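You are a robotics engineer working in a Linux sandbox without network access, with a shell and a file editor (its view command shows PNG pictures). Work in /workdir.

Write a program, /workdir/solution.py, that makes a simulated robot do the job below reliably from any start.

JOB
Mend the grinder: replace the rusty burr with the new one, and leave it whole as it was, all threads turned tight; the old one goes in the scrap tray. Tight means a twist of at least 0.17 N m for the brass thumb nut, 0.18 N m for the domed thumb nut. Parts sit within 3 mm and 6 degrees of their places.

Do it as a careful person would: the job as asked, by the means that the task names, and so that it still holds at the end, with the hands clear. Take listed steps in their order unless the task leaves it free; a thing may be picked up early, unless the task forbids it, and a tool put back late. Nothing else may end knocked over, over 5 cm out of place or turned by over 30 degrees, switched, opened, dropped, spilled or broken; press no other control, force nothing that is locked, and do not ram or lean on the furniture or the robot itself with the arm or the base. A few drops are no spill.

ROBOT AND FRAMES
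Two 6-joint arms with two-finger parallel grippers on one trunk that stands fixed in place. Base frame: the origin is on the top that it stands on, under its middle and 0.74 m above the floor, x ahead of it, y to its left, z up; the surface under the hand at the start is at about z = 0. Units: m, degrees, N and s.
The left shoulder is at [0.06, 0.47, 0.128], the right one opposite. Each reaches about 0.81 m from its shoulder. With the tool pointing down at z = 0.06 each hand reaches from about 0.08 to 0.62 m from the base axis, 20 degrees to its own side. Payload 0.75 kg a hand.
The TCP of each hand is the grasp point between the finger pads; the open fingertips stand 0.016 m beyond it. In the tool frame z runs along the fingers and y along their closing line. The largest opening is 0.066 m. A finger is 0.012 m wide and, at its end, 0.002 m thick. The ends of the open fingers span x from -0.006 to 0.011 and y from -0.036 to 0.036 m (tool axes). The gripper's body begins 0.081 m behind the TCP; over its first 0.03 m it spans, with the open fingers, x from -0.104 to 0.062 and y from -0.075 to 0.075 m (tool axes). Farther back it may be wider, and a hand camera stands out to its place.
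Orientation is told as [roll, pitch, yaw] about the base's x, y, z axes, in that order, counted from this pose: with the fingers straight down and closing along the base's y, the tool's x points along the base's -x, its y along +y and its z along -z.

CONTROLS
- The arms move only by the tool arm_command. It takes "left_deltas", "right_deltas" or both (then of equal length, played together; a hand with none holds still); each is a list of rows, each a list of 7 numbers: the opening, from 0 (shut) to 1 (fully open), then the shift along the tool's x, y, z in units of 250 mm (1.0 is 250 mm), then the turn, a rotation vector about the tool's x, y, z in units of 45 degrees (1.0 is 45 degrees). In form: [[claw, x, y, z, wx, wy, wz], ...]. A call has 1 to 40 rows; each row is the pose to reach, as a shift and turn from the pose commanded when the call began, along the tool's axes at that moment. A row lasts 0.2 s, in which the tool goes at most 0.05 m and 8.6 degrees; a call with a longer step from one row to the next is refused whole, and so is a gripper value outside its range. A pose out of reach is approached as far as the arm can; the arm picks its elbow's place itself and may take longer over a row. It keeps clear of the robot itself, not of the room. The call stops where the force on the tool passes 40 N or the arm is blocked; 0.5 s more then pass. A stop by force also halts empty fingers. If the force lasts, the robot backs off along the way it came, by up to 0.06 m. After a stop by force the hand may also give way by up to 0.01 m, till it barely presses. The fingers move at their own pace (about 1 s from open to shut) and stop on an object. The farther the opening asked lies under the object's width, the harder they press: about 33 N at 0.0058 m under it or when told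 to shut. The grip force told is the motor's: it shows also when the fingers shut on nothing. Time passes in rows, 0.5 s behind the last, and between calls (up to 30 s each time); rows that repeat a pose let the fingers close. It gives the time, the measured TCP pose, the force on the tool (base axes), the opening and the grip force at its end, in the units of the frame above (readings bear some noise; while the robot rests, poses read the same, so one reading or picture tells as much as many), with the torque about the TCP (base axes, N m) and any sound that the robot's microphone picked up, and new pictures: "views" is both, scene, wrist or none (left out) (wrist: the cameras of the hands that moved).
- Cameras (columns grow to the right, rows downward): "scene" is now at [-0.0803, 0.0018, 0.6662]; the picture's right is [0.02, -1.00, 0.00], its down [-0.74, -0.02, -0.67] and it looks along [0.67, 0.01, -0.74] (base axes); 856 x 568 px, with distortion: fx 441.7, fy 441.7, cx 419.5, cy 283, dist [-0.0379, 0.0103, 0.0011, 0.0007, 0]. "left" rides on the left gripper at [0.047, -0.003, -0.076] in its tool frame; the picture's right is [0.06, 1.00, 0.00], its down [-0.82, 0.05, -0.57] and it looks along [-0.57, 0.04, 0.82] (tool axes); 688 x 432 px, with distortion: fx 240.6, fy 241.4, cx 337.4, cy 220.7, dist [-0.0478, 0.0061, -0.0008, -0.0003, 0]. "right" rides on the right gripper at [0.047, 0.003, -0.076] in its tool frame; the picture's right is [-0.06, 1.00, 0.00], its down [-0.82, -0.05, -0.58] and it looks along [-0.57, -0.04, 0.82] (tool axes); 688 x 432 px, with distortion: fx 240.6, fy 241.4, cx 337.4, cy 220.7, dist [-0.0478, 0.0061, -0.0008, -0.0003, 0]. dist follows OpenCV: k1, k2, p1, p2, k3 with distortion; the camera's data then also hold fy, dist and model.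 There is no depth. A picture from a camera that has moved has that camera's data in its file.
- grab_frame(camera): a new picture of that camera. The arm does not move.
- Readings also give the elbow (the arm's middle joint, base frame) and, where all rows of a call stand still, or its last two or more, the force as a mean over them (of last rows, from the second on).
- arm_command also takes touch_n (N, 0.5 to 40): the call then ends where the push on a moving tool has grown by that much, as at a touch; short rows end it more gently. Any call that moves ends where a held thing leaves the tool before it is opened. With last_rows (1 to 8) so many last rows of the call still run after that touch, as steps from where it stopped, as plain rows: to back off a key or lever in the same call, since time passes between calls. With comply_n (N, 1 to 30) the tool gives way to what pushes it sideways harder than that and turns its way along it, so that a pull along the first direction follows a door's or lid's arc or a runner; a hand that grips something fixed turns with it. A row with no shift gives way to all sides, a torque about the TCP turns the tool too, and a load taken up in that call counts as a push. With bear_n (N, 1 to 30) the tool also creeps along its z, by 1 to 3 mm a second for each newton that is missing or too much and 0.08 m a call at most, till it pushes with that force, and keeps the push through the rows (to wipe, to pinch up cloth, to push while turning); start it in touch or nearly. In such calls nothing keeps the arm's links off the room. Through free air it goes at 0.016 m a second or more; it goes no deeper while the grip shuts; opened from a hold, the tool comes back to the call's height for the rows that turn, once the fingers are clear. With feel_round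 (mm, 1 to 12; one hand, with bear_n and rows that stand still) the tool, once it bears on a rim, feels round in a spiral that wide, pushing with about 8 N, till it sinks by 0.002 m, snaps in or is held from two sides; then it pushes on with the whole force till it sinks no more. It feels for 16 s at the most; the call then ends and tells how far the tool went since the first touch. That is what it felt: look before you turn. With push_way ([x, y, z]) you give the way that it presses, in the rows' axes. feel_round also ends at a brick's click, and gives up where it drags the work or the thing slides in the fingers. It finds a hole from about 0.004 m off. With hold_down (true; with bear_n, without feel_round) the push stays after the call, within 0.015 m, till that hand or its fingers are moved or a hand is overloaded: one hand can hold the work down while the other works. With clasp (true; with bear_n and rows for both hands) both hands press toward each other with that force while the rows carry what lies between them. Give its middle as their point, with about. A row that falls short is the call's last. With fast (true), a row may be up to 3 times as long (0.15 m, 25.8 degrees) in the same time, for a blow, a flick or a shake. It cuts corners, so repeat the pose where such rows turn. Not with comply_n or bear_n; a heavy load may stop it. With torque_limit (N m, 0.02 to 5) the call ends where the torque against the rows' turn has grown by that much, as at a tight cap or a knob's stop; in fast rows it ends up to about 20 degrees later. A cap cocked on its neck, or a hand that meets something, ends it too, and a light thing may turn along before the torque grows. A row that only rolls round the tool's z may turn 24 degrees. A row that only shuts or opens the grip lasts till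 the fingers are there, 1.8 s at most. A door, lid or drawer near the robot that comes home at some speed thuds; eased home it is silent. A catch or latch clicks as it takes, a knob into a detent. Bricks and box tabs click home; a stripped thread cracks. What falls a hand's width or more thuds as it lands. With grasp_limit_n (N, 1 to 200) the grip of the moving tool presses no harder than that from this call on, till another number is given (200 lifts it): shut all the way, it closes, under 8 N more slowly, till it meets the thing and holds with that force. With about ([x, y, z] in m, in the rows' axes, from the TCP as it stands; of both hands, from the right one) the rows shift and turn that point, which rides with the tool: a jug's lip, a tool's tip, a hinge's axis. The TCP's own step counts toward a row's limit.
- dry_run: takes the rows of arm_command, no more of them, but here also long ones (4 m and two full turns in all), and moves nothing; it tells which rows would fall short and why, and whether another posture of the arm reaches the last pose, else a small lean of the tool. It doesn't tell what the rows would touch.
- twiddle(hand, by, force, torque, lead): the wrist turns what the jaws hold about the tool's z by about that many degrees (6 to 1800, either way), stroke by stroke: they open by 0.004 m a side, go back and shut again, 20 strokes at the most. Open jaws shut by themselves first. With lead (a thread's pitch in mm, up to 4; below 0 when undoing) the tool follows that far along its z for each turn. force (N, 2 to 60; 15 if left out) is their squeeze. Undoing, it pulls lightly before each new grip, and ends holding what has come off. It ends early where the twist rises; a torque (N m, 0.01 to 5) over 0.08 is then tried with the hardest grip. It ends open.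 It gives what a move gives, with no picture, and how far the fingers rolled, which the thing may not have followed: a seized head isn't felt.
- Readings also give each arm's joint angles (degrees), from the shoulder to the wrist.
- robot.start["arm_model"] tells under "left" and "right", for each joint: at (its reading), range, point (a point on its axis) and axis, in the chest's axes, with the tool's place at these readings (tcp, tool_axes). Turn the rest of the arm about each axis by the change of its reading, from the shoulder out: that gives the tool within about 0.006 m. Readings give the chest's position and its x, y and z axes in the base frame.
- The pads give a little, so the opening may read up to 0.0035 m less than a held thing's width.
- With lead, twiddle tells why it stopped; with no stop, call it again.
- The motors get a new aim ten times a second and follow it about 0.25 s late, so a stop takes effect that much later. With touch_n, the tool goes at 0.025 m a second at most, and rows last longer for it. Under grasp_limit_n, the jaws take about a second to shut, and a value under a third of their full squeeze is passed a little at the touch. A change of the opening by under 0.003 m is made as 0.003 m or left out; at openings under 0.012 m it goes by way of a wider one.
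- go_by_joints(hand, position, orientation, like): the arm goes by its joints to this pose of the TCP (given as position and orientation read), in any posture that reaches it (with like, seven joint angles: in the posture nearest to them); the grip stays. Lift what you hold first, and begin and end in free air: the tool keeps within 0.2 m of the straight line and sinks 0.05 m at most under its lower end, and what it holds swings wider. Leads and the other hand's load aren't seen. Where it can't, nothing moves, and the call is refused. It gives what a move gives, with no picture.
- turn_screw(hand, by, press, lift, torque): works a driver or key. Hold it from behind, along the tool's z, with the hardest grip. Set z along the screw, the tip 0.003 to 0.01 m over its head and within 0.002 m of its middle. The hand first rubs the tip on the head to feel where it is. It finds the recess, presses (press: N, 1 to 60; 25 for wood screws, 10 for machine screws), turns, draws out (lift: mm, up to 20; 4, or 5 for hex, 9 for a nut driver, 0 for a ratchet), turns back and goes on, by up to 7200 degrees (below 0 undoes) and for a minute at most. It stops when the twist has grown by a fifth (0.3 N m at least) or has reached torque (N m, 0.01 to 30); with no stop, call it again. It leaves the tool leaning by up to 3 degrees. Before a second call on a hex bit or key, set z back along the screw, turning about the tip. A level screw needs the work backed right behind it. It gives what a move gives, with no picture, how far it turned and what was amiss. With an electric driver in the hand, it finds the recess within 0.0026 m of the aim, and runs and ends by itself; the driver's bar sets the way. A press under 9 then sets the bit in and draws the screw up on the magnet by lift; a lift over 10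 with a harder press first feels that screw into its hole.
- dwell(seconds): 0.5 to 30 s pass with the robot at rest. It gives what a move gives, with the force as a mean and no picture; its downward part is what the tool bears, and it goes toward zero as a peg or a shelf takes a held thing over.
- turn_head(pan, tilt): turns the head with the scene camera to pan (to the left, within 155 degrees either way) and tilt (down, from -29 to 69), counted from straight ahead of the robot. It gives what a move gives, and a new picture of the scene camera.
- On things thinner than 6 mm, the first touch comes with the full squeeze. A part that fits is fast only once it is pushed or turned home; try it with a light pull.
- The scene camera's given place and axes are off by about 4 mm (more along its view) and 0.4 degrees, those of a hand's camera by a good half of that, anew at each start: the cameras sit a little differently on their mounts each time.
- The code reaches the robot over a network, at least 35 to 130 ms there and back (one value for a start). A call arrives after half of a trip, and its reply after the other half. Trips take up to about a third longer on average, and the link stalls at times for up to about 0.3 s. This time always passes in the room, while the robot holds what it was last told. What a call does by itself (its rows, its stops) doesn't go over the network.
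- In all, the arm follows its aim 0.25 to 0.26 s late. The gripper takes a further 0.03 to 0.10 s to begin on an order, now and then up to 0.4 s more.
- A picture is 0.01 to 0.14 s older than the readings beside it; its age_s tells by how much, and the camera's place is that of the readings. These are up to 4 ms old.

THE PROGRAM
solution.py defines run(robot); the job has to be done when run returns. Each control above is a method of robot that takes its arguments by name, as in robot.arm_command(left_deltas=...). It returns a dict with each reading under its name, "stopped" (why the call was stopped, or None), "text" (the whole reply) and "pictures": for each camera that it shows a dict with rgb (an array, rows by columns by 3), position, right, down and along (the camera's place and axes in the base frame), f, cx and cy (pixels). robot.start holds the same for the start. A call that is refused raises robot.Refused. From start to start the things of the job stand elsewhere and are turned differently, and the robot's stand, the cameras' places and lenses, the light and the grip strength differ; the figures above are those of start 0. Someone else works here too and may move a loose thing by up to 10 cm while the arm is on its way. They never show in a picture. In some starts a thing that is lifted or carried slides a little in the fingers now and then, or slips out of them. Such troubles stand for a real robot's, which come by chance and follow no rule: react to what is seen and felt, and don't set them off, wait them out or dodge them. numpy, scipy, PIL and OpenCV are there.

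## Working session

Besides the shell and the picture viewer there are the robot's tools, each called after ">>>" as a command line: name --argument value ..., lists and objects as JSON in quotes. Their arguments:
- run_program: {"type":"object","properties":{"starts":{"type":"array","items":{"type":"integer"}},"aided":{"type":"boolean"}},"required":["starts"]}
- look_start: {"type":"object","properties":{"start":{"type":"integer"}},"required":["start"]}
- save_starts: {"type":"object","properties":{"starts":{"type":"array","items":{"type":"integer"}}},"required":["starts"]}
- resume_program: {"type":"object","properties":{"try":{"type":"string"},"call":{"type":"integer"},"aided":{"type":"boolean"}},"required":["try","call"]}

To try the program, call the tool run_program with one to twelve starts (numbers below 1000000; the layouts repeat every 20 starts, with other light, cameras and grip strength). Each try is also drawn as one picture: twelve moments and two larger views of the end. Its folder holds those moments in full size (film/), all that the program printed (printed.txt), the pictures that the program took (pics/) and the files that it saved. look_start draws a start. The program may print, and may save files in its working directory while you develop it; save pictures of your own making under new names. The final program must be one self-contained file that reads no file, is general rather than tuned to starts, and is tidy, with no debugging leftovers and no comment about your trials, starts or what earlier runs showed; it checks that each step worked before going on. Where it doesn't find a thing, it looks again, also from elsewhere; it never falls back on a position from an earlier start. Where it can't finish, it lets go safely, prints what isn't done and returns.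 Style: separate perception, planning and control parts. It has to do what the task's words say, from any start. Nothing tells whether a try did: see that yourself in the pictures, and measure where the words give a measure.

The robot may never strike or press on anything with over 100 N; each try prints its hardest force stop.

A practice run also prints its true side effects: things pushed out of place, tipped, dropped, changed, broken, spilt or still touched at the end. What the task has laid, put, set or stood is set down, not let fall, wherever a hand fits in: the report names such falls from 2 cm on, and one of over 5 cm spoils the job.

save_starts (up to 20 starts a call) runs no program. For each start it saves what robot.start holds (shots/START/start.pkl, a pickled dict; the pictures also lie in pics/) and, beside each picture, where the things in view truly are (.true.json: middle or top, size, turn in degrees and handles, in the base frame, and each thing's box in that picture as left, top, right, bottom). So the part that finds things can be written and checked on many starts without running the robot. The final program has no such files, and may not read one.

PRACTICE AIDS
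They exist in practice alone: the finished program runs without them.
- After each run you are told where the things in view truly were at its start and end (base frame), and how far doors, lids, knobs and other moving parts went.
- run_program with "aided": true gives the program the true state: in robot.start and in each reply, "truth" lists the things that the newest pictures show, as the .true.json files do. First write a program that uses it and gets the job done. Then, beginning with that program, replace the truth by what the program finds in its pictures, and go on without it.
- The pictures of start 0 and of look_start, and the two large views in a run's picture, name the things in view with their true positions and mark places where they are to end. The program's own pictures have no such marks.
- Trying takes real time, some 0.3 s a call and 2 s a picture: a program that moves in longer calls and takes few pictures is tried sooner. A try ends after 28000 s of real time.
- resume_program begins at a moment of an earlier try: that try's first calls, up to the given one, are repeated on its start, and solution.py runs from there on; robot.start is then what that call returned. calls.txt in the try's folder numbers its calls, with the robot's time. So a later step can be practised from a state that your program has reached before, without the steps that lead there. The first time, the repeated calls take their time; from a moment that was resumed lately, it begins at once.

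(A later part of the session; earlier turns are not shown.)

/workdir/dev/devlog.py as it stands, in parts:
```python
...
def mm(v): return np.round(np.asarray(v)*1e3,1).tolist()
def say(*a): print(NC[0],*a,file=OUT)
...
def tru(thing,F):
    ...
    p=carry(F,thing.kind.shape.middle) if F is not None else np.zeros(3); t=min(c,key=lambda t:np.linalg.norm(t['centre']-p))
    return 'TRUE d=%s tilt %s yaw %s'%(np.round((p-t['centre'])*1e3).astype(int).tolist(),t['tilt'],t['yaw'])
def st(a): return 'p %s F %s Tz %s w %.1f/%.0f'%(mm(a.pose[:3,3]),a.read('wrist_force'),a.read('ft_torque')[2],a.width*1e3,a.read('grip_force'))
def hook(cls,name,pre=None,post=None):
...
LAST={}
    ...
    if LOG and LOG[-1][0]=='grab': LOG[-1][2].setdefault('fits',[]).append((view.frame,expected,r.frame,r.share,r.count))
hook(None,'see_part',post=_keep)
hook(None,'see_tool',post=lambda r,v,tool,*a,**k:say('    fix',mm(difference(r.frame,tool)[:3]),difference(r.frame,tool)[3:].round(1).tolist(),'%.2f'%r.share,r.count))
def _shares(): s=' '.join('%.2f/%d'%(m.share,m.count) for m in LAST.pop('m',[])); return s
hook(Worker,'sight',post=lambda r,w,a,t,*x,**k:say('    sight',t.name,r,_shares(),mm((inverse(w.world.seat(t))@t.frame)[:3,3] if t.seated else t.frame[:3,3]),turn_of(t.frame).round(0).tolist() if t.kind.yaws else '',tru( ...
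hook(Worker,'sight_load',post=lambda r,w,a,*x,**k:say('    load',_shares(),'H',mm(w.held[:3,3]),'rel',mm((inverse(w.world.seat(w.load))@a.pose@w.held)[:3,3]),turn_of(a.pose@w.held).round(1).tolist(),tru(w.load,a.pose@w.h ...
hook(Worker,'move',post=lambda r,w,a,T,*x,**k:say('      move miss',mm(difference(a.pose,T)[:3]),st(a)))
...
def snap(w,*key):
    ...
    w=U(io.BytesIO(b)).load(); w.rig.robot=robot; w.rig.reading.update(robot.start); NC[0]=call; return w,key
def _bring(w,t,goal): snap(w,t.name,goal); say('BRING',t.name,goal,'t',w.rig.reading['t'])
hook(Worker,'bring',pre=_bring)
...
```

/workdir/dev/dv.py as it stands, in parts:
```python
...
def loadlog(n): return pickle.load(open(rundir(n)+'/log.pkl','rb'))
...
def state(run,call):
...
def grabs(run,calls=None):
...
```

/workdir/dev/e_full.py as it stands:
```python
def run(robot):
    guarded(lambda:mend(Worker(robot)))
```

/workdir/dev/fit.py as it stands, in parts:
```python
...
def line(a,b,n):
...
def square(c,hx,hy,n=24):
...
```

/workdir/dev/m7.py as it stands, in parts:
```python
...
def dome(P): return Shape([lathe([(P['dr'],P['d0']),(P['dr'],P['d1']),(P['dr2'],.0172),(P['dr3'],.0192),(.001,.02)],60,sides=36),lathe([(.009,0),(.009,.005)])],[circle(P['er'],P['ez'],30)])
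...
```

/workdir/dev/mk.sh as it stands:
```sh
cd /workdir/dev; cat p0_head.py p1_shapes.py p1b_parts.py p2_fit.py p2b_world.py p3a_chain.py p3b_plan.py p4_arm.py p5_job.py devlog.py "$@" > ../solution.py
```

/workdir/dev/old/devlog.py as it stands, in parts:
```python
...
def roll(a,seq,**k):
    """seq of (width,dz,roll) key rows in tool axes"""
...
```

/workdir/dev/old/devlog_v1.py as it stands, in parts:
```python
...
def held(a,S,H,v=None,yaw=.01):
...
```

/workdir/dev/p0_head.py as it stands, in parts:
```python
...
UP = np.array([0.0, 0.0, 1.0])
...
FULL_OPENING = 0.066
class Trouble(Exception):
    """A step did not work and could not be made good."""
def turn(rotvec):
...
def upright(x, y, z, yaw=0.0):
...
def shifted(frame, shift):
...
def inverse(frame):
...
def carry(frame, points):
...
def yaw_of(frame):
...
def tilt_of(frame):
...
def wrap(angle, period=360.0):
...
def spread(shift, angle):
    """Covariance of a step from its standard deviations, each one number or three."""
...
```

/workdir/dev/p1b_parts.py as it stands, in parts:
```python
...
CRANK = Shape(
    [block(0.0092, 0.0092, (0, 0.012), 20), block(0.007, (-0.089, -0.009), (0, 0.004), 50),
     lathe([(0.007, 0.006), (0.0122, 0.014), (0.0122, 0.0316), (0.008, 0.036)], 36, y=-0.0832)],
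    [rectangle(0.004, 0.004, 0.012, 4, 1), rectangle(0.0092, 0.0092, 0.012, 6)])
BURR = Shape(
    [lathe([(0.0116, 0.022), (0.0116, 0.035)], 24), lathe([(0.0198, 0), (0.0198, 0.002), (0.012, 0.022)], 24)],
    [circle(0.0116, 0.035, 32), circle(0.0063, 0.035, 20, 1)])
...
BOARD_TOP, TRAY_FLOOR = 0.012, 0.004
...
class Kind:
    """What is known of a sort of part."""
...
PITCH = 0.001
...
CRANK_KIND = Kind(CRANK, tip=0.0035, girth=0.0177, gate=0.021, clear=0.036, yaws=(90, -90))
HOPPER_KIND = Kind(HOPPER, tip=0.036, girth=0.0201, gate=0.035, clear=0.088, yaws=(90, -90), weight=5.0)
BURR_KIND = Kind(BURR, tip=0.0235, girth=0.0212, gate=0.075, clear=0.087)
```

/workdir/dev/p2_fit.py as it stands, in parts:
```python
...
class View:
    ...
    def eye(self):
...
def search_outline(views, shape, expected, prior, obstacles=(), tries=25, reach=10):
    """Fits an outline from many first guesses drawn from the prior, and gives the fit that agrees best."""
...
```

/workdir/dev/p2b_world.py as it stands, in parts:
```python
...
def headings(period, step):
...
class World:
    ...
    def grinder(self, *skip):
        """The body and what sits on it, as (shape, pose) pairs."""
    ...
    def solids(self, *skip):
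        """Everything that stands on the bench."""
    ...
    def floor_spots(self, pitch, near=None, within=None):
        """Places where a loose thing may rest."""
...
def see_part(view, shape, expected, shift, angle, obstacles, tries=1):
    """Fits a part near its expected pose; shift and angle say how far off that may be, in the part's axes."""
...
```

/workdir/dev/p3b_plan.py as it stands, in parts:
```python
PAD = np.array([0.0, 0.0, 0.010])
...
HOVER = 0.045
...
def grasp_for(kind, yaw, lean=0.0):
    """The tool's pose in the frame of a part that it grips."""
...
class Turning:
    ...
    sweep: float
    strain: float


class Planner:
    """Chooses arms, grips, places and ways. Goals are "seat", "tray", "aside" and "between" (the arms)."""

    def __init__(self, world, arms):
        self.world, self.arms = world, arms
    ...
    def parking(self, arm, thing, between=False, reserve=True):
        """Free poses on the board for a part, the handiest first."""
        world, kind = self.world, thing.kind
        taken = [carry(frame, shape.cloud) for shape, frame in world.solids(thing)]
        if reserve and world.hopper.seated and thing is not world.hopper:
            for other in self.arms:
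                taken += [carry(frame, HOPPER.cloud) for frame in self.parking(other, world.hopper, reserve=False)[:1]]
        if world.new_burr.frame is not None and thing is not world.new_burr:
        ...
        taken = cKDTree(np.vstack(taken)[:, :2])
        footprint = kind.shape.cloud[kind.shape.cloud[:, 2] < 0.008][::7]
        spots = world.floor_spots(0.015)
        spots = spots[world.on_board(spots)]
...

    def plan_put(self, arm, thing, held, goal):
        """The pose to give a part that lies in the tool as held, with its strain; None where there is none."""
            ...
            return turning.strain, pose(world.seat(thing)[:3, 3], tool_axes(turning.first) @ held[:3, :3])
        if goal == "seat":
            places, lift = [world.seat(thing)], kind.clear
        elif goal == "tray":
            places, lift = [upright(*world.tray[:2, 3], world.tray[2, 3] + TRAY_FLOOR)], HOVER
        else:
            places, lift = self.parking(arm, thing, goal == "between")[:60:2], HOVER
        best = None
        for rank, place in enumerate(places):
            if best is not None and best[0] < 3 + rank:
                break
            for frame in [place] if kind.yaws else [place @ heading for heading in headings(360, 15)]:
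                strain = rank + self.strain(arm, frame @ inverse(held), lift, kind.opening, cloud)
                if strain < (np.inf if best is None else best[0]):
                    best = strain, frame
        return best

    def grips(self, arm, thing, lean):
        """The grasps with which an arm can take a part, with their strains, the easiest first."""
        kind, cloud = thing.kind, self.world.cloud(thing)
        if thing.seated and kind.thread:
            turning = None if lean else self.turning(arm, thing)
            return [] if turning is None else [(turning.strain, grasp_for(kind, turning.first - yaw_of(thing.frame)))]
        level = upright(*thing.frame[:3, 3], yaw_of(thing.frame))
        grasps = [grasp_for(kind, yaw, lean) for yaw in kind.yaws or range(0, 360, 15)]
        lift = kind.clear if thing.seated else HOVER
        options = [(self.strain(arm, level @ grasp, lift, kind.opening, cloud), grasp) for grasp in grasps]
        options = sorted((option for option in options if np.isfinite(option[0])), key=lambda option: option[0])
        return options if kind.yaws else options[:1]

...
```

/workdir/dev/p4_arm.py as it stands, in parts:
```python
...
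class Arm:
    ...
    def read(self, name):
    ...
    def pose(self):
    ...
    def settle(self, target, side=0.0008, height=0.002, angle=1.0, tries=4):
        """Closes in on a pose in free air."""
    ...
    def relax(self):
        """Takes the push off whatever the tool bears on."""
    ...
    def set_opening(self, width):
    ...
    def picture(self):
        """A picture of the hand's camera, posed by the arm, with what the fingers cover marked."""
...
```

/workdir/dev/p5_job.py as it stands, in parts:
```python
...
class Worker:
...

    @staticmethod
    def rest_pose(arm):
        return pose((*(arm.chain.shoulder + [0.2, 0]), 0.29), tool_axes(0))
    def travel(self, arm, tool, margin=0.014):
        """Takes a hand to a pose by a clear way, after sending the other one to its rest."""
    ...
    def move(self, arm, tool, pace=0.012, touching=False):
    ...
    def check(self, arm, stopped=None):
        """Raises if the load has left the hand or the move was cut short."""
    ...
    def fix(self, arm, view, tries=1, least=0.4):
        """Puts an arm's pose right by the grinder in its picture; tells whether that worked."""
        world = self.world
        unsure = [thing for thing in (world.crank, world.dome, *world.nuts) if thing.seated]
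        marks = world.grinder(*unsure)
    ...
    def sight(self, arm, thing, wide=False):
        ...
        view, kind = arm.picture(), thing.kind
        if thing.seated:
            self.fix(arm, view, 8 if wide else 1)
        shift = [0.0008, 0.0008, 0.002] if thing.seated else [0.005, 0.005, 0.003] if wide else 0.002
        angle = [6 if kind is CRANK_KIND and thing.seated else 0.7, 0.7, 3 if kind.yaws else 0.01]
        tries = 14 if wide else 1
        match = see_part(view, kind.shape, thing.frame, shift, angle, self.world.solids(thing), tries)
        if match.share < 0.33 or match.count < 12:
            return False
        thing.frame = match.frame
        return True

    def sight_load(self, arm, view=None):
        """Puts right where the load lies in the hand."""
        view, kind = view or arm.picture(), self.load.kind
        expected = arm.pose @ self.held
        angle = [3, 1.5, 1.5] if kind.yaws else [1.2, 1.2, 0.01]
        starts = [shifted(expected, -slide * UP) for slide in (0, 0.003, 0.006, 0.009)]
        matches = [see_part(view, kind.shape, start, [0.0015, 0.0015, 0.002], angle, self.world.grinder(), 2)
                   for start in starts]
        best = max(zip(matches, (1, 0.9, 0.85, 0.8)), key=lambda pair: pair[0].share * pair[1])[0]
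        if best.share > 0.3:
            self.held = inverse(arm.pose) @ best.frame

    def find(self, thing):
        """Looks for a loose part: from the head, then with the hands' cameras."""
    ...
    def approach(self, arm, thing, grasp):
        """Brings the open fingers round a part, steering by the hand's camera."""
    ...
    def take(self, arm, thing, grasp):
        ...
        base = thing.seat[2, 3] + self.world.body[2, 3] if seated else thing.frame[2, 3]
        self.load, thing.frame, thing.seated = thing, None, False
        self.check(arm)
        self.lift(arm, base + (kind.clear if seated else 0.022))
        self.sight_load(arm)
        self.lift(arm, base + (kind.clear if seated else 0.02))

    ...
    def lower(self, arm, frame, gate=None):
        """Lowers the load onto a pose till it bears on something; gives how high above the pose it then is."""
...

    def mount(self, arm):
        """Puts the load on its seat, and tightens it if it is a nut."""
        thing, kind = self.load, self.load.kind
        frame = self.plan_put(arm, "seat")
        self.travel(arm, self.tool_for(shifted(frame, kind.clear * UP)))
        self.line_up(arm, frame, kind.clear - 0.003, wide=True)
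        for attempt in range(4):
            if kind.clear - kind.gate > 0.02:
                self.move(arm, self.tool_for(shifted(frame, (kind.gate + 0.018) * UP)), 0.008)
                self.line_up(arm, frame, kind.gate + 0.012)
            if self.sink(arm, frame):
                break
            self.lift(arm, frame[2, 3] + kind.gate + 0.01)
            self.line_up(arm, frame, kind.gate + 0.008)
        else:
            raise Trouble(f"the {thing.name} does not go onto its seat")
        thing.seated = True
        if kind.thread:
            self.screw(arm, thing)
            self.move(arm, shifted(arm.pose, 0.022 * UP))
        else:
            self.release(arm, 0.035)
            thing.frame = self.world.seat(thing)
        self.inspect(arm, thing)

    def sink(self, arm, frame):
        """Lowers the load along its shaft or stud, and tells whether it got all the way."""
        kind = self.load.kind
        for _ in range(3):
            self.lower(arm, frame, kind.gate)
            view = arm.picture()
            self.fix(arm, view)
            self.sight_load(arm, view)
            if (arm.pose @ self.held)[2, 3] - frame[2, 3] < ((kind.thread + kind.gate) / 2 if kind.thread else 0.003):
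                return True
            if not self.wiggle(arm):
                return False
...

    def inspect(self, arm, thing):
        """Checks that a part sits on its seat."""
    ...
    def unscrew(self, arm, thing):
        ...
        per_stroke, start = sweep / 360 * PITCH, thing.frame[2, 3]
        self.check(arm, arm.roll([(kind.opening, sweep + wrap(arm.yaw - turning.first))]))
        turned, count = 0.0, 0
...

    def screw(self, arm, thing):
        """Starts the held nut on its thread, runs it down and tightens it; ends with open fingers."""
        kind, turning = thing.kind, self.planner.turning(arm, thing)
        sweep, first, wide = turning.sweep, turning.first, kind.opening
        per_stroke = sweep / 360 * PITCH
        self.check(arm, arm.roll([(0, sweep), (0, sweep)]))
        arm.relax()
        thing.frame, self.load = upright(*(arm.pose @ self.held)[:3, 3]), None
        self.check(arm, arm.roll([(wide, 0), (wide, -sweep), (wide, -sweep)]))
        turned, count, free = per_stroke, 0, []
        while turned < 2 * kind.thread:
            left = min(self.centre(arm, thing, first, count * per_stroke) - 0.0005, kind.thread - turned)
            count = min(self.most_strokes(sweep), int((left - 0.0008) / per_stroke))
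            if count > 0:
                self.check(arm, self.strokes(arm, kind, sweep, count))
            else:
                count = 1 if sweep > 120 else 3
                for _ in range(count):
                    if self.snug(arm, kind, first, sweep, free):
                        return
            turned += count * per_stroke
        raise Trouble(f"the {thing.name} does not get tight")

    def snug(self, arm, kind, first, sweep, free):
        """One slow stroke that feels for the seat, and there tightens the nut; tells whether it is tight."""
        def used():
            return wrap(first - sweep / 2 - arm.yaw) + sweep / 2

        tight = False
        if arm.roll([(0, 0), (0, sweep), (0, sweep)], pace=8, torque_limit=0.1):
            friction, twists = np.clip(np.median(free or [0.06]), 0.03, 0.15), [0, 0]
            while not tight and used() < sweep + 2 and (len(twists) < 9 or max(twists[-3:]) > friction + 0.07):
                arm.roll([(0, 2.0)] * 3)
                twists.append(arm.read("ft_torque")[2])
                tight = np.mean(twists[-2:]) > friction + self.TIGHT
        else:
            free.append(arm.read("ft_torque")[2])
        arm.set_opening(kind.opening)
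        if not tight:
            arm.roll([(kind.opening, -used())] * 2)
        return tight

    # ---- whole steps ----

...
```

View /workdir/pics/z.png

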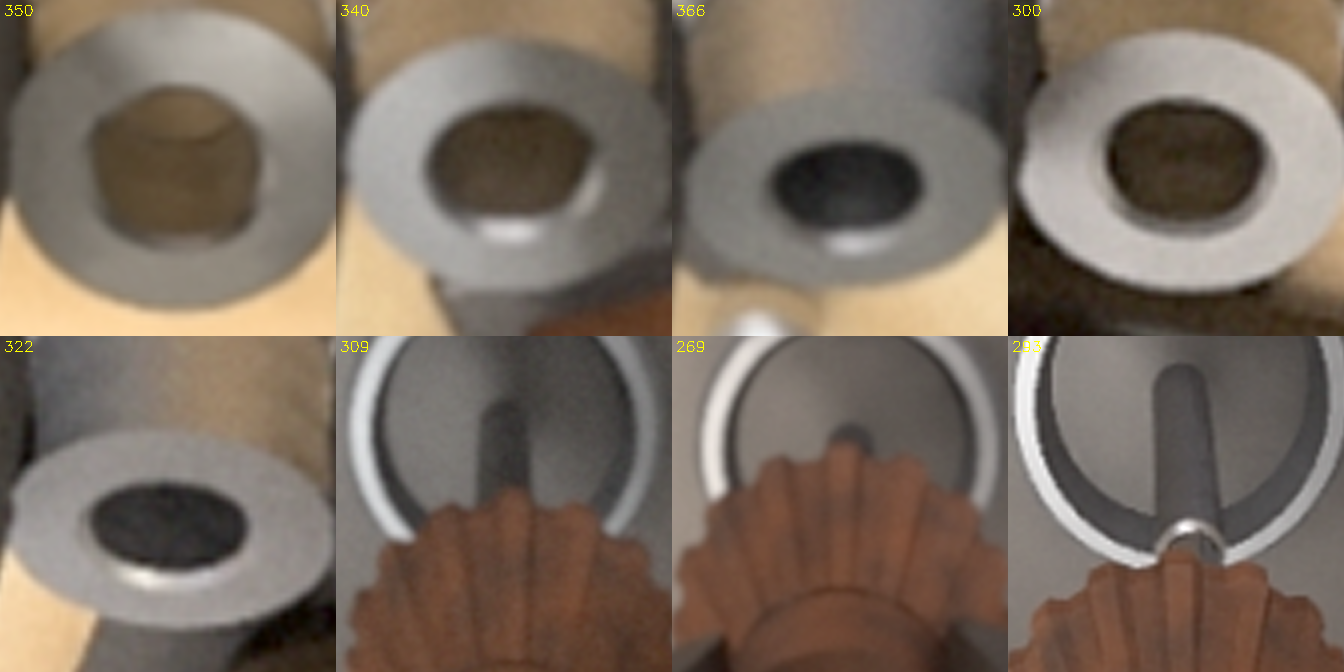

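```bash
cd /workdir; W=125 sh tr.sh 015 16 557 633 " fix |move miss|TAKE|sight.*xx" | sed -E 's/load [0-9./ ]*H/H/; s/p \[[^]]*\] //; s/TRUE.*tilt/tilt/' | tr '\n' '|'; echo; W=160 sh tr.sh 015 16 724 820 " fix |move miss|TAKE|travel" | sed -E 's/load [0-9./ ]*H/H/; s/p \[[^]]*\] //; s/TRUE.*tilt/tilt/' | tr '\n' '|'; grep -v "truly" runs/015_start16/printed.txt | tail -5 | cut -c1-600
```

```text
561 H [-1.6,-0.1,16.9] rel [-0.3,-0.5,20.8] [-0.6,-0.2,67.4] tilt 1 yaw 35.|572 lowered 5.7 F [-1.3,0.5,8.3] Tz -0.02 w 23.1/33|573 H [-1.5,-0.1,16.8] rel [0.2,-0.1,6.4] [-0.6,-0.1,67.6] tilt 0 yaw 35.0|574 roll 2 75.0 F [3.1,-4.2,12.4] Tz 0.01 w 23.1/34 yaw -82|576 roll 3 -75.0 F [-3.9,6.5,-2.6] Tz -0.03 w 34.0/0 yaw -7|577 sight rear True 0.82/55 [0.1,-0.1,6.3] tilt 0 yaw -39.0|582 roll 18 75.0 F [-1.2,2.3,0.5] Tz 0.03 w 34.4/0 yaw -8|583 sight rear True 0.83/60 [0.2,-0.0,5.5] tilt 0 yaw 94.0|585 roll 18 75.0 F [3.1,-4.0,-1.1] Tz 0.02 w 34.2/0 yaw -8|586 sight rear True 0.85/60 [0.3,0.0,4.9] tilt 0 yaw -130.0|589 roll 18 75.0 F [-3.0,4.9,-1.2] Tz 0.0 w 34.2/0 yaw -8|590 sight rear True 0.86/59 [0.3,-0.0,4.1] tilt 0 yaw 5.0|592 roll 18 75.0 F [4.2,-6.6,0.4] Tz -0.05 w 34.2/0 yaw -8|593 sight rear True 0.83/59 [0.2,-0.0,3.5] tilt 0 yaw 140.0|595 roll 18 75.0 F [-1.8,3.3,-0.9] Tz 0.01 w 34.2/0 yaw -8|596 sight rear True 0.82/59 [0.2,-0.1,2.9] tilt 0 yaw -86.0|599 roll 18 75.0 F [7.6,-11.3,1.7] Tz 0.01 w 34.2/0 yaw -8|600 sight rear True 0.81/58 [0.4,-0.0,2.3] tilt 0 yaw 49.0|605 roll 18 75.0 F [-1.3,2.3,-3.0] Tz -0.01 w 34.2/0 yaw -8|606 sight rear True 0.74/53 [0.4,0.1,1.9] tilt 0 yaw -174.0|609 roll 12 75.0 F [0.1,-1.7,1.2] Tz -0.01 w 34.7/0 yaw -8|610 sight rear True 0.79/57 [0.3,-0.0,1.3] tilt 0 yaw 38.0|612 roll 3 75.0 F [0.0,1.1,-6.0] Tz 0.05 w 23.1/33 yaw -82|614 roll 2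 -74.50207754495727 F [3.9,-6.5,0.6] Tz -0.01 w 34.0/0 yaw -8|615 roll 3 75.0 F [0.5,-0.7,-1.7] Tz 0.03 w 23.9/33 yaw -82|617 roll 2 -75.18667045649528 F [2.3,-3.2,0.1] Tz 0.0 w 35.1/0 yaw -8|618 roll 3 75.0 F [5.3,-8.5,0.3] Tz 0.07 w 25.0/33 yaw -82|620 roll 2 -74.90408847236773 F [2.4,-3.5,-0.4] Tz 0.0 w 34.9/0 yaw -8|621 sight rear True 0.74/53 [0.3,-0.0,0.7] tilt 0 yaw 168.0|622 roll 3 75.0 F [2.5,-2.2,-4.4] Tz 0.03 w 23.1/32 yaw -82|624 roll 2 -74.94943259928408 F [2.8,-3.9,-0.4] Tz 0.01 w 34.2/0 yaw -8|625 >> stopped in row 11 (left hand): the torque grew by the amount asked; the commanded pose is now the measured one|625 roll 3 75.0 F [3.8,-5.6,4.7] Tz -0.09 w 23.3/33 yaw -65|626 roll 3 2.0 F [-4.2,5.3,-0.3] Tz 0.1 w 23.1/33 yaw -65|627 roll 3 2.0 F [2.8,-5.7,5.3] Tz 0.29 w 23.1/33 yaw -66|628 roll 3 2.0 F [2.0,-5.2,4.6] Tz 0.3 w 23.1/33 yaw -68|629 roll 3 2.0 F [5.4,-8.1,7.3] Tz 0.34 w 23.1/33 yaw -70|630 roll 3 2.0 F [2.4,-4.6,4.6] Tz 0.39 w 23.1/34 yaw -71|633 sight rear True 0.82/59 [-0.0,0.0,0.4] tilt 0 yaw 22.0|633 BRING front seat t 956.5|
724 H [-0.3,-0.0,18.3] rel [0.2,-4.6,32.6] [-0.1,-0.3,0.2] tilt 0 yaw -90.0|729 H [-0.4,0.0,18.4] rel [-0.4,-0.1,33.9] [-0.4,0.1,0.0] tilt 0 yaw -90.0|742 lowered 0.4 F [2.9,-3.7,9.9] Tz 0.04 w 17.6/33|743 H [-0.5,-0.1,18.6] rel [-0.4,-0.6,0.1] [-1.3,-0.7,0.2] tilt 1 yaw -90.0|747 sight crank True 0.38/45 [-0.1,-0.2,0.7] [2.0,-0.0,0.0] tilt 10 yaw -90.0|747 BRING domed nut seat t 1147.3|751 sight domed nut True 0.72/58 [434.6,233.9,12.8] tilt 0 yaw -138.0|753 sight domed nut True 0.79/63 [434.3,233.9,12.6] tilt 0 yaw -138.0|755 sight domed nut True 0.82/66 [434.4,234.0,12.6] tilt 0 yaw -138.0|760 H [0.4,-0.1,18.9] rel [135.8,173.5,-125.7] [0.2,0.1,149.5] tilt 0 yaw -137.0|763 H [0.4,0.1,19.0] rel [0.5,-2.4,22.0] [-0.1,0.6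,179.9] tilt 1 yaw -107.0|766 H [0.5,0.1,18.8] rel [-0.3,-0.0,17.3] [-0.6,-0.1,-179.7] tilt 0 yaw -106.0|774 lowered 6.4 F [-1.1,1.7,12.4] Tz -0.01 w 25.2/32|775 H [0.6,0.0,18.7] rel [-0.6,-0.2,6.7] [-0.2,-1.4,-179.8] tilt 0 yaw -106.0|776 roll 2 180.0 F [-0.3,-0.9,9.0] Tz 0.08 w 25.2/33 yaw -149|778 roll 3 -180.0 F [2.6,-4.9,2.7] Tz -0.01 w 37.2/0 yaw 30|779 sight domed nut True 0.91/73 [-0.4,-0.1,6.0] tilt 0 yaw 75.0|780 roll 12 180.0 F [3.2,-3.3,0.4] Tz -0.02 w 37.2/0 yaw 30|781 sight domed nut True 0.88/70 [-0.5,-0.1,5.1] tilt 0 yaw 78.0|782 roll 12 180.0 F [-0.3,0.6,-1.7] Tz 0.0 w 37.0/0 yaw 30|783 sight domed nut True 0.81/65 [-0.5,-0.1,4.2] tilt 0 yaw 80.0|784 roll 12 180.0 F [-0.3,0.8,0.1] Tz 0.0 w 37.2/0 yaw 30|785 sight domed nut True 0.80/64 [-0.5,-0.1,3.3] tilt 0 yaw 81.0|788 roll 12 180.0 F [0.5,0.3,0.9] Tz 0.02 w 37.4/0 yaw 30|789 sight domed nut True 0.89/64 [-0.5,-0.1,2.2] tilt 0 yaw 78.0|793 roll 6 180.0 F [1.0,-2.5,0.7] Tz -0.02 w 37.4/0 yaw 30|794 sight domed nut True 0.84/67 [-0.4,-0.1,1.7] tilt 0 yaw -101.0|795 roll 3 180.0 F [3.4,-4.2,-4.2] Tz 0.08 w 25.2/33 yaw -149|797 roll 2 -179.6594518246485 F [-0.6,1.1,-1.9] Tz -0.03 w 37.4/0 yaw 30|798 sight domed nut True 0.84/67 [-0.5,-0.2,1.3] tilt 0 yaw 78.0|799 roll 3 180.0 F [1.6,-2.8,-2.9] Tz 0.06 w 25.8/33 yaw -149|801 roll 2 -180.03171840115533 F [-1.0,1.2,-2.7] Tz 0.0 w 37.0/0 yaw 30|802 sight domed nut True 0.82/66 [-0.4,-0.1,0.7] tilt 0 yaw -102.0|803 >> stopped in row 4 (left hand): the torque grew by the amount asked; the commanded pose is now the measured one|803 roll 3 180.0 F [0.0,0.3,-0.4] Tz -0.19 w 25.8/33 yaw 19|804 roll 3 2.0 F [-0.9,0.1,1.4] Tz 0.07 w 25.8/33 yaw 19|805 roll 3 2.0 F [-2.1,3.3,-1.4] Tz 0.17 w 25.8/33 yaw 18|806 roll 3 2.0 F [-2.5,3.5,-0.2] Tz 0.26 w 25.8/33 yaw 16|807 roll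 3 2.0 F [-2.3,3.1,0.2] Tz 0.26 w 25.8/33 yaw 14|808 roll 3 2.0 F [-2.6,1.8,-0.3] Tz 0.34 w 25.8/33 yaw 13|809 roll 3 2.0 F [-2.1,2.0,0.7] Tz 0.33 w 25.8/33 yaw 11|810 roll 3 2.0 F [0.9,-1.9,1.4] Tz 0.37 w 25.8/33 yaw 9|811 roll 3 2.0 F [-0.6,-0.1,1.0] Tz 0.41 w 26.0/33 yaw 7|814 sight domed nut True 0.86/69 [-0.5,-0.0,0.8] tilt 0 yaw -124.0|DONE
cpu 68
```

```bash
cd /workdir/dev; python - <<'E'
from dv import *
for s in (16,):
  last=None
  for a,b,d,n in loadlog((15,s)):
    if a=='grab' and (n<85 or n>735):
        t={x['name']:x for x in d['truth']}
        if 'crank' in t:
            c=t['crank']; cur=(c['centre'],c['yaw'],c['tilt'])
            if cur!=last: print(n,*cur,t.get('domed thumb nut',{}).get('centre'))
            last=cur
print(c)
E
tail -3 /workdir/runs/015_start16/calls.txt; python - <<'E'
import cv2
im=cv2.imread('/workdir/start0/pics/000_scene.png'); print(im.shape)
E
```

```text
6 [0.295, 0.017, 0.169] -90.0 0 [0.295, 0.06, 0.173]
34 [0.301, 0.017, 0.168] -81.0 2 [0.295, 0.06, 0.174]
37 [0.301, 0.016, 0.167] -83.0 4 [0.295, 0.06, 0.175]
41 [0.296, 0.015, 0.164] -88.0 9 [0.295, 0.06, 0.176]
45 [0.295, 0.015, 0.163] -89.0 10 [0.295, 0.06, 0.177]
743 [0.295, 0.017, 0.169] -90.0 1 [0.434, 0.232, 0.022]
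747 [0.296, 0.015, 0.164] -90.0 10 [0.434, 0.232, 0.022]
775 [0.296, 0.015, 0.163] -90.0 10 [0.296, 0.06, 0.179]
785 [0.294, 0.015, 0.165] -92.0 7 [0.296, 0.06, 0.176]
789 [0.293, 0.016, 0.166] -94.0 4 [0.296, 0.06, 0.175]
794 [0.293, 0.016, 0.167] -94.0 3 [0.296, 0.06, 0.174]
798 [0.293, 0.017, 0.168] -94.0 2 [0.296, 0.06, 0.174]
802 [0.293, 0.017, 0.169] -94.0 0 [0.296, 0.06, 0.173]
{'name': 'crank', 'centre': [0.293, 0.017, 0.169], 'size': [0.105, 0.025, 0.036], 'yaw': -94.0, 'tilt': 0, 'foot_top_z': [0.151, 0.187]}
814 1268.1 s grab_frame
815 1269.4 s arm_command
816 1273.8 s arm_command
(568, 856, 3)
```

```bash
cd /workdir/dev; python - <<'E'
s=open('p1b_parts.py').read()
s=s.replace("BURR_KIND = Kind(BURR, tip=0.0235, girth=0.0212, gate=0.075, clear=0.087)","""BURR_KIND = Kind(BURR, tip=0.0235, girth=0.0212, gate=0.075, clear=0.087)
KNOB = np.array([0.0, -0.0832, 0.022])
KNOB_KIND = Kind(CRANK, tip=0.017, girth=0.024, gate=0.0, clear=0.025)
CRANK_SAG = pose((0, 0, 0.001), turn([10, 0, 0]))       # how the crank hangs on its square without the nut""")
open('p1b_parts.py','w').write(s)

s=open('p3b_plan.py').read()
a=s.index("        spots = world.floor_spots(0.015)"); b=s.index("    def plan_put")
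s=s[:a]+'''        spots = world.floor_spots(0.02)
        reach = [np.linalg.norm(spots[:, :2] - other.chain.shoulder, axis=1) for other in (self.arms if between else [arm])]
        handy = (np.max(reach, 0) < 0.56) & (np.min(reach, 0) > 0.2) & (spots[:, 0] > 0.1) & (np.abs(spots[:, 1]) < 0.56)
        spots, reach = spots[handy], np.max(reach, 0)[handy]
        options = []
        for heading in headings(360, 90) if kind is CRANK_KIND else [np.eye(4)]:
            axes = world.body[:3, :3] @ heading[:3, :3]
            points = spots[:, None] + footprint @ axes.T
            room = taken.query(points[..., :2])[0].min(1, initial=1)
            on_board = world.on_board(points, 0.004 if kind is HOPPER_KIND else 0.02).all(1)
            cost = np.linalg.norm(spots[:, :2] - world.seat(thing)[:2, 3], axis=1) + 8 * np.clip(0.04 - room, 0, 1)
            cost += 0.03 * abs(wrap(yaw_of(heading))) / 90 + 2 * np.clip(reach - 0.44, 0, 1) + 0.2 * ~on_board
            fits = (on_board | ~world.on_board(points, -0.025).any(1)) & (room > 0.012)
            options += [(100 * price, pose(spot, axes)) for price, spot in zip(cost[fits], spots[fits])]
        return sorted(options, key=lambda option: option[0])

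'''+s[b:]
s=s.replace("for frame in self.parking(other, world.hopper, reserve=False)[:1]]","for _, frame in self.parking(other, world.hopper, reserve=False)[:1]]")
s=s.replace("footprint = kind.shape.cloud[kind.shape.cloud[:, 2] < 0.008][::7]","footprint = kind.shape.cloud[::len(kind.shape.cloud) // 100 + 1]")
s=s.replace("        taken = [carry(frame, shape.cloud) for shape, frame in world.solids(thing)]","        taken = [carry(frame, shape.cloud) for shape, frame in world.solids(thing) + world.fixtures]")
a=s.index('''        if goal == "seat":
            places'''); b=s.index("    def grips")
s=s[:a]+'''        if goal == "seat":
            places, lift = [(0, world.seat(thing))], kind.clear
        elif goal == "tray":
            places, lift = [(0, upright(*world.tray[:2, 3], world.tray[2, 3] + TRAY_FLOOR))], HOVER
        else:
            places, lift = self.parking(arm, thing, goal == "between")[:200], HOVER
        best = None
        for price, place in places:
            if best is not None and best[0] < price + 2:
                break
            for frame in [place] if kind.yaws else [place @ heading for heading in headings(360, 15)]:
                strain = price + self.strain(arm, frame @ inverse(held), lift, kind.opening, cloud)
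                if strain < (np.inf if best is None else best[0]):
                    best = strain, frame
        return best

    def plan_knob(self, busy_arm):
        """The arm and the pose of its tool in which shutting the fingers centres the crank's knob, or None."""
        place = self.world.seat(self.world.crank) @ pose((*KNOB[:2], 0))
        cloud = self.world.cloud()
        options = [(abs(lean) + (0 if arm is busy_arm else 15)
                    + self.strain(arm, tool, KNOB_KIND.clear, FULL_OPENING, cloud), arm, tool)
                   for arm in self.arms for lean in (0, 10, 20, 30, -10, -20)
                   for tool in (place @ grasp_for(KNOB_KIND, yaw, lean) for yaw in (90, -90))]
        strain, arm, tool = min(options, key=lambda option: option[0])
        return (arm, tool) if np.isfinite(strain) else None

'''+s[b:]
open('p3b_plan.py','w').write(s)

s=open('p5_job.py').read()
s=s.replace("unsure = [thing for thing in (world.crank, world.dome, *world.nuts) if thing.seated]","unsure = [thing for thing in world.things if thing.seated and thing is not world.hopper]")
s=s.replace('''        angle = [6 if kind is CRANK_KIND and thing.seated else 0.7, 0.7, 3 if kind.yaws else 0.01]
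''','''        angle = [2, 1, 5] if kind is CRANK_KIND else [0.7, 0.7, 3 if kind.yaws else 0.01]
''')
a=s.index("    def sight_load"); b=s.index("    def find(")
s=s[:a]+'''    def sight_load(self, arm, view=None):
        """Puts right where the load lies in the hand: it may have slid down, or swung about the closing line."""
        view, kind = view or arm.picture(), self.load.kind
        expected, pads = arm.pose @ self.held, arm.pose @ pose(PAD)
        guesses = [(1 - 15 * slide, shifted(expected, -slide * UP)) for slide in (0, 0.003, 0.006, 0.009, 0.012)]
        guesses += [(0.9, pads @ pose(axes=turn([0, swing, 0])) @ inverse(pads) @ expected) for swing in (-12, -6, 6, 12)]
        matches = [(trust, see_load(view, kind.shape, guess, pads, bool(kind.yaws), self.world.grinder()))
                   for trust, guess in guesses]
        best = max(matches, key=lambda pair: pair[0] * pair[1].share)[1]
        if best.share > 0.3:
            self.held = inverse(arm.pose) @ best.frame

'''+s[b:]
s=s.replace('''        if match.share < 0.33 or match.count < 12:
            return False
''','''        if match.share < 0.33 or match.count < 12:
            return thing.seated and fixed and not kind.thread
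''')
s=s.replace('''        if thing.seated:
            self.fix(arm, view, 8 if wide else 1)
''','''        fixed = thing.seated and self.fix(arm, view, 8 if wide else 1)
''')
s=s.replace('''        self.load, thing.frame, thing.seated = thing, None, False
        self.check(arm)
''','''        self.load, thing.frame, thing.seated = thing, None, False
        if seated and thing is self.world.dome:
            self.world.crank.frame = self.world.seat(self.world.crank) @ CRANK_SAG
        self.check(arm)
''')
a=s.index("    def mount("); b=s.index("    def inspect")
s=s[:a]+'''    def mount(self, arm):
        """Puts the load on its seat, and tightens it if it is a nut."""
        thing, kind = self.load, self.load.kind
        frame = self.plan_put(arm, "seat")
        self.travel(arm, self.tool_for(shifted(frame, kind.clear * UP)))
        self.line_up(arm, frame, kind.clear - 0.003, wide=True)
        if kind.clear - kind.gate > 0.02:
            self.move(arm, self.tool_for(shifted(frame, (kind.gate + 0.018) * UP)), 0.008)
            self.line_up(arm, frame, kind.gate + 0.012)
        self.sink(arm, frame)
        thing.seated = True
        if kind.thread:
            self.screw(arm, thing)
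        else:
            self.release(arm, 0.035)
            thing.frame = self.world.seat(thing) @ (CRANK_SAG if kind is CRANK_KIND else np.eye(4))
        self.inspect(arm, thing)

    def sink(self, arm, frame):
        """Lowers the load along its shaft or stud; where it catches, eases it up and lines it up anew."""
        kind = self.load.kind
        for attempt in range(8):
            self.lower(arm, frame, kind.gate)
            view = arm.picture()
            self.fix(arm, view)
            self.sight_load(arm, view)
            height = (arm.pose @ self.held)[2, 3] - frame[2, 3]
            if height < ((kind.thread + kind.gate) / 2 if kind.thread else 0.0035):
                return
            if attempt % 2 == 0 or not self.wiggle(arm):
                arm.relax()
                self.lift(arm, frame[2, 3] + height + 0.007)
                self.line_up(arm, frame, height + 0.005)
        raise Trouble(f"the {self.load.name} does not go onto its seat")

'''+s[b:]
a=s.index("    def screw("); b=s.index("    def snug(")
s=s[:a]+'''    def screw(self, arm, thing):
        """Starts the held nut on its thread, runs it down and tightens it."""
        kind, turning = thing.kind, self.planner.turning(arm, thing)
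        sweep, wide = turning.sweep, kind.opening
        self.check(arm, arm.roll([(0, sweep), (0, sweep)]))
        arm.relax()
        thing.frame, self.load = upright(*(arm.pose @ self.held)[:3, 3]), None
        self.check(arm, arm.roll([(wide, 0), (wide, -sweep), (wide, -sweep)]))
        self.run_down(arm, thing, turning)
        for _ in range(3):
            if thing is self.world.dome and abs(self.crank_error(arm)) > 1.5:
                self.straighten_crank()
                self.approach(arm, thing, grasp_for(kind, turning.first - yaw_of(thing.frame)))
            self.tighten(arm, thing, turning)
            if thing is not self.world.dome or abs(self.crank_error(arm)) < 3.5:
                return self.move(arm, shifted(arm.pose, 0.022 * UP))
            self.check(arm, arm.roll([(wide, sweep + wrap(arm.yaw - turning.first, 720))] * 2))
            self.check(arm, self.strokes(arm, kind, -sweep, 1))
            self.check(arm, arm.roll([(wide, -sweep)] * 2))
        raise Trouble("the crank does not stay straight")

    def run_down(self, arm, thing, turning):
        """Spins a nut down till it is about a turn from its seat."""
        per_stroke = turning.sweep / 360 * PITCH
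        turned, count = per_stroke, 0
        while turned < 2 * thing.kind.thread:
            left = self.centre(arm, thing, turning.first, count * per_stroke)
            count = min(self.most_strokes(turning.sweep), int((left - 0.0012) / per_stroke))
            if count < 1:
                return
            self.check(arm, self.strokes(arm, thing.kind, turning.sweep, count))
            turned += count * per_stroke
        raise Trouble(f"the {thing.name} does not run down its thread")

    def tighten(self, arm, thing, turning):
        free = []
        for _ in range(8):
            for _ in range(1 if turning.sweep > 120 else 3):
                if self.snug(arm, thing.kind, turning.first, turning.sweep, free):
                    return
            self.centre(arm, thing, turning.first)
        raise Trouble(f"the {thing.name} does not get tight")

    def crank_error(self, arm):
        """How far the crank is turned from its place, within the play that it has on its square."""
        crank, view = self.world.crank, arm.picture()
        self.fix(arm, view)
        seat = self.world.seat(crank)
        match = see_part(view, CRANK, seat, [0.0007, 0.0007, 0.0005], [1.5, 0.5, 5], self.world.solids(crank), 16)
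        crank.frame = match.frame
        return wrap(yaw_of(match.frame) - yaw_of(seat))

    def straighten_crank(self):
        """Shuts the fingers on the crank's knob where it ought to be."""
        self.move(self.busy, shifted(self.busy.pose, 0.025 * UP))
        plan = self.planner.plan_knob(self.busy)
        if plan is None:
            raise Trouble("the crank's knob cannot be reached")
        arm, tool = plan
        self.travel(arm, shifted(tool, KNOB_KIND.clear * UP))
        arm.set_opening(FULL_OPENING)
        self.fix(arm, arm.picture(), 8)
        self.move(arm, tool)
        self.fix(arm, arm.picture())
        arm.settle(tool, height=0.003)
        arm.set_opening(0.0)
        arm.set_opening(KNOB_KIND.opening)
        self.world.crank.frame = self.world.seat(self.world.crank)
        self.move(arm, shifted(tool, KNOB_KIND.clear * UP))

'''+s[b:]
s=s.replace("arm.roll([(wide, sweep + wrap(arm.yaw - turning.first, 720))] * 2)","arm.roll([(wide, sweep / 2 + wrap(arm.yaw - turning.first + sweep / 2))] * 2)")
open('p5_job.py','w').write(s)

s=open('p2b_world.py').read()
s=s.rstrip('\n')+'''


def see_load(view, shape, expected, pads, has_yaw, obstacles):
    """Fits a gripped part near its expected pose; pads is the frame between the finger pads."""
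    lever = np.eye(6)
    lever[:3, 3:] = np.radians(np.cross(expected[:3, 3] - pads[:3, 3], np.eye(3)))
    axes = lever @ np.kron(np.eye(2), pads[:3, :3])
    prior = axes @ spread([0.0015, 0.001, 0.002], [1.2, 2.5, 1.5]) @ axes.T
    if not has_yaw:
        spin = np.r_[0, 0, 0, expected[:3, 2]]
        prior -= 0.999 * np.outer(prior @ spin, prior @ spin) / (spin @ prior @ spin)
    return search_outline([view], shape, expected, prior, obstacles, 2, reach=5)


'''
open('p2b_world.py','w').write(s)

s=open('devlog.py').read()
s=s.replace("hook(None,'see_part',post=_keep)","hook(None,'see_part',post=_keep); hook(None,'see_load',post=_keep)\nhook(Worker,'crank_error',post=lambda r,w,a:say('    crank_error %.1f'%r,_shares(),tru(w.world.crank,w.world.crank.frame)))")
s=s.replace("def _shares(): s=' '.join('%.2f/%d'%(m.share,m.count) for m in LAST.pop('m',[])); return s","""def _shares():
    M=LAST.pop('m',[]); m=max(M,key=lambda m:m.share,default=None)
    return '' if m is None else '%.2f/%d#%d'%(m.share,m.count,[x is m for x in M].index(True))""")
s=s.replace("def _bring(w,t,goal)","""def _find(w,t):
    snap(w,t.name,'find'); say('FIND',t.name,mm(w.last_seen.get(t,np.zeros(3))),'t',w.rig.reading['t'])
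hook(Worker,'find',pre=_find)
def _bring(w,t,goal)""")
s=s.replace("return 'TRUE d=%s tilt %s yaw %s'%(np.round((p-t['centre'])*1e3).astype(int).tolist(),t['tilt'],t['yaw'])","return 'TRUE d=%s tilt %s yaw %s'%(np.round((p-t['centre'])*1e3).astype(int).tolist(),t['tilt'],t['yaw'])+(' at %s'%t['centre'] if np.linalg.norm(p-t['centre'])>.02 else '')")
open('devlog.py','w').write(s)
E
cat > t15.py <<'E'
from t12 import *
for s in (1,16,17):
    run=(15,s); c0=[c for c,n,g in brings(run) if n=='new burr'][0]; w=state(run,c0); w.load=w.world.new_burr; out=[]
    for k,v in enumerate(grabs(run,[c for c in calls(run,' load ') if c>c0][:8])):
        tool=v.frame@inverse(v.d['mount'])
        if k==0: w.held=inverse(tool)@shifted(max(v.d['fits'],key=lambda f:f[3])[2],-.004*UP)
        class A: pose=tool
        w.sight_load(A,v); out.append('%s t%.0f/%s'%(mm(w.held[:3,3]),tilt_of(tool@w.held),[t['tilt'] for t in v.d['truth'] if t['name']=='burr'][0]))
    print(s,*out)
run=(15,16); w=state(run,747); w.world.dome.seated=True; w.world.dome.frame=w.world.seat(w.world.dome)
for v in grabs(run,[14,21,24,27,30,34,794,798,802,814]):
    W=w.world; seat=W.seat(W.crank); m=see_part(v,CRANK,seat,[.0007,.0007,.0005],[1.5,.5,5],W.solids(W.crank),16); print(v.i,'%.1f %.2f/%d'%(yaw_of(m.frame)-yaw_of(seat),m.share,m.count),[t['yaw']+90 for t in v.d['truth'] if t['name']=='crank'],end='; ')
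E
python t15.py; export OMP_NUM_THREADS=1 OPENBLAS_NUM_THREADS=1; echo 'rig,W,P=setup(int(sys.argv[1][1:].split(",")[0])); print("knob",[(lambda p:(p[0].side,round(tilt_of(p[1][:3,:3]@TOOL_DOWN))))(P.plan_knob(a)) for a in rig.arms])' >> t6.py; (python t6.py '[0,17]' > /tmp/a.txt 2>&1 &  python t6.py '[6,1]' > /tmp/b.txt 2>&1; wait); cat /tmp/a.txt /tmp/b.txt | grep -E "start|NONE|Trouble|Error|aside|knob" | cut -c1-130
```

```text
1 [4.9, 0.4, 41.4] t2/0 [2.6, -0.0, 43.7] t1/1 [2.5, -0.0, 44.0] t0/0 [2.5, -0.0, 44.0] t0/0 [8.7, 0.3, 42.0] t11/10 [7.4, 0.6, 43.3] t9/9 [7.4, 0.5, 43.2] t10/10 [8.4, 0.8, 42.9] t12/12
16 [-1.6, 0.2, 41.7] t1/0 [-1.7, 0.4, 42.2] t2/1 [-1.8, 0.3, 42.1] t1/1 [-1.6, 0.4, 42.8] t3/3 [-2.8, 0.5, 42.4] t0/1 [-2.4, 0.4, 42.0] t1/1 [0.7, 0.5, 42.4] t6/6 [0.3, 0.2, 42.7] t6/6
17 [3.1, -0.4, 43.5] t2/0 [3.1, -0.4, 43.6] t2/1 [9.9, -0.5, 41.2] t13/11 [10.2, -0.8, 41.0] t13/12 [10.1, -0.8, 41.1] t15/14 [9.1, -1.0, 41.2] t11/10 [8.2, -0.8, 41.6] t10/8 [7.1, -0.6, 42.2] t9/8
27 0.2 0.65/49 [0.0]; 30 0.0 0.00/0 [0.0]; 34 0.0 0.00/0 [9.0]; 794 -3.7 0.64/43 [-4.0]; 798 -3.4 0.70/47 [-4.0]; 802 -3.2 0.67/45 [-4.0]; 814 -3.3 0.54/37 [-4.0]; start 0 [35, 7]
   domed nut aside left lean 0 el 76 ro 90 -> 132 3 [320. 400.] -45 str 30 180.0 [219, 204] [221, 56] 3 3 0s
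   crank aside left lean 0 el 76 ro -33 -> 76 -54 [460. 180.] 0 str 34 None [181, 206] [206, 56] 6 1 1s
   front brass nut aside left lean 0 el 106 ro 50 -> 131 40 [240. 260.] 0 str 25 75.0 [181, 181, 143] [143, 56] 2 3 7s
   rear brass nut aside left lean 0 el 60 ro 50 -> 117 3 [400. 420.] 0 str 39 80.0 [206, 206, 143] [143, 56] 4 5 1s
   hopper aside left lean 0 el 69 ro -33 -> 96 -66 [440. 300.] 0 str 28 None [209] [254, 89] 1 0 1s
start 17 [14, 22]
   domed nut aside right lean 0 el 64 ro -90 -> 103 20 [ 360. -200.] -135 str 23 180.0 [204] [221, 56] 2 1 1s
   crank aside right lean 0 el 63 ro -23 -> 114 -58 [ 360. -280.] 0 str 30 None [181, 206] [206, 56] 5 1 0s
   front brass nut aside left lean 0 el 74 ro 65 -> 111 77 [180. 120.] 15 str 20 75.0 [158, 143] [146, 56] 4 1 0s
   rear brass nut aside right lean 0 el 82 ro -115 -> 83 -38 [ 400. -140.] -90 str 24 75.0 [143] [171, 56] 3 2 1s
   hopper aside right lean 0 el 56 ro -23 -> 124 -38 [ 240. -240.] 0 str 22 None [206, 209] [254, 89] 1 1 1s
knob [('left', 0), ('right', 10)]
start 6 [15, 20]
   domed nut aside right lean 0 el 55 ro -90 -> 94 33 [ 420. -220.] -150 str 26 180.0 [219, 204] [221, 56] 1 1 1s
   crank aside right lean 0 el 54 ro -29 -> 102 -62 [ 420. -280.] 0 str 33 None [206, 206] [206, 56] 5 1 1s
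   front brass nut aside left lean 0 el 68 ro 60 -> 105 159 [240. 120.] 105 str 23 75.0 [158, 143] [171, 56] 5 2 1s
   rear brass nut aside right lean 0 el 73 ro -120 -> 126 -0 [ 340. -360.] -150 str 28 75.0 [143] [171, 56] 3 3 1s
   hopper aside right lean 0 el 45 ro -29 -> 119 -44 [ 280. -240.] 0 str 23 None [209] [254, 89] 1 0 1s
start 1 [20, 9]
   domed nut aside left lean 0 el 41 ro 90 -> 93 32 [420. 220.] -30 str 28 180.0 [219, 204] [221, 56] 3 1 1s
   crank aside right lean 10 el 49 ro -28 -> 117 -36 [ 240. -140.] 0 str 19 None [208] [208, 58] 7 1 1s
   front brass nut aside left lean 0 el 83 ro 60 -> 139 4 [240. 320.] -30 str 27 75.0 [158, 143] [171, 56] 2 1 1s
   rear brass nut aside right lean 0 el 58 ro 60 -> 113 23 [ 300. -200.] 30 str 19 80.0 [143] [143, 56] 1 1 1s
   hopper aside left lean 10 el 49 ro -28 -> 116 -50 [300. 200.] 0 str 23 None [210] [255, 90] 1 0 1s
knob [('right', 0), ('right', 0)]
```

```bash
cd /workdir/dev; python - <<'E'
s=open('p3b_plan.py').read()
s=s.replace('''    strain: float

''','''    strain: float

    def used(self, yaw):
        """How far a hand at this yaw has got along the clockwise stroke."""
        return wrap(self.first - self.sweep / 2 - yaw) + self.sweep / 2

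''',1)
open('p3b_plan.py','w').write(s)
s=open('p5_job.py').read()
s=s.replace('''    @staticmethod
    def most_strokes''','''    def roll_to(self, arm, kind, turning, share):
        """Turns the open fingers to a share of the clockwise stroke."""
        angle = share * turning.sweep - turning.used(arm.yaw)
        if abs(angle) > 3:
            self.check(arm, arm.roll([(kind.opening, angle)] * 2))

    @staticmethod
    def most_strokes''')
s=s.replace("self.check(arm, arm.roll([(kind.opening, sweep + wrap(arm.yaw - turning.first))]))","self.roll_to(arm, kind, turning, 1)")
a=s.index("        for _ in range(3):\n            if thing is self.world.dome and"); b=s.index("    def run_down")
s=s[:a]+'''        for _ in range(3):
            if thing is self.world.dome and not self.crank_within(arm, turning, 1.5):
                self.straighten_crank()
                self.approach(arm, thing, grasp_for(kind, turning.first - yaw_of(thing.frame)))
            self.tighten(arm, thing, turning)
            if thing is not self.world.dome or self.crank_within(arm, turning, 3.5):
                return self.move(arm, shifted(arm.pose, 0.022 * UP))
            self.roll_to(arm, kind, turning, 1)
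            self.check(arm, self.strokes(arm, kind, -sweep, 1))
            self.roll_to(arm, kind, turning, 0)
        raise Trouble("the crank does not stay straight")

'''+s[b:]
a=s.index("    def crank_error"); b=s.index("    def straighten_crank")
s=s[:a]+'''    def crank_within(self, arm, turning, limit):
        """Whether the crank, which has play on its square, is seen within so many degrees of its place."""
        crank, seat = self.world.crank, self.world.seat(self.world.crank)
        for share in (0, 0.5, 1):
            self.roll_to(arm, DOMED_KIND, turning, share)
            view = arm.picture()
            self.fix(arm, view)
            match = see_part(view, CRANK, seat, [0.0007, 0.0007, 0.0005], [1.5, 0.5, 5], self.world.solids(crank), 16)
            if match.share > 0.35 and match.count > 18:
                crank.frame = match.frame
                self.roll_to(arm, DOMED_KIND, turning, 0)
                return abs(wrap(yaw_of(match.frame) - yaw_of(seat))) < limit
        return False

'''+s[b:]
s=s.replace("self.snug(arm, thing.kind, turning.first, turning.sweep, free)","self.snug(arm, thing.kind, turning, free)")
a=s.index("    def snug("); b=s.index("    # ---- whole steps")
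s=s[:a]+'''    def snug(self, arm, kind, turning, free):
        """One slow stroke that feels for the seat, and there tightens the nut; tells whether it is tight."""
        sweep, tight = turning.sweep, False
        if arm.roll([(0, 0), (0, sweep), (0, sweep)], pace=8, torque_limit=0.1):
            friction, twists = np.clip(np.median(free or [0.06]), 0.03, 0.15), [0, 0]
            while not tight and turning.used(arm.yaw) < sweep + 2:
                if len(twists) > 8 and max(twists[-3:]) < friction + 0.07:
                    break
                arm.roll([(0, 2.0)] * 3)
                twists.append(arm.read("ft_torque")[2])
                tight = np.mean(twists[-2:]) > friction + self.TIGHT
        else:
            free.append(arm.read("ft_torque")[2])
        arm.set_opening(kind.opening)
        if not tight:
            self.roll_to(arm, kind, turning, 0)
        return tight

'''+s[b:]
open('p5_job.py','w').write(s)
s=open('devlog.py').read()
s=s.replace("hook(Worker,'crank_error',post=lambda r,w,a:say('    crank_error %.1f'%r,","hook(Worker,'crank_within',post=lambda r,w,a,*x:say('    crank_within',r,'%.1f'%(yaw_of(w.world.crank.frame)-yaw_of(w.world.body)),")
open('devlog.py','w').write(s)
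E
sh mk.sh e_full.py; python -m pyflakes ../solution.py 2>&1 | head; python -c "import ast;ast.parse(open('/workdir/solution.py').read())"
```

```text
python3.13: No module named pyflakes
```

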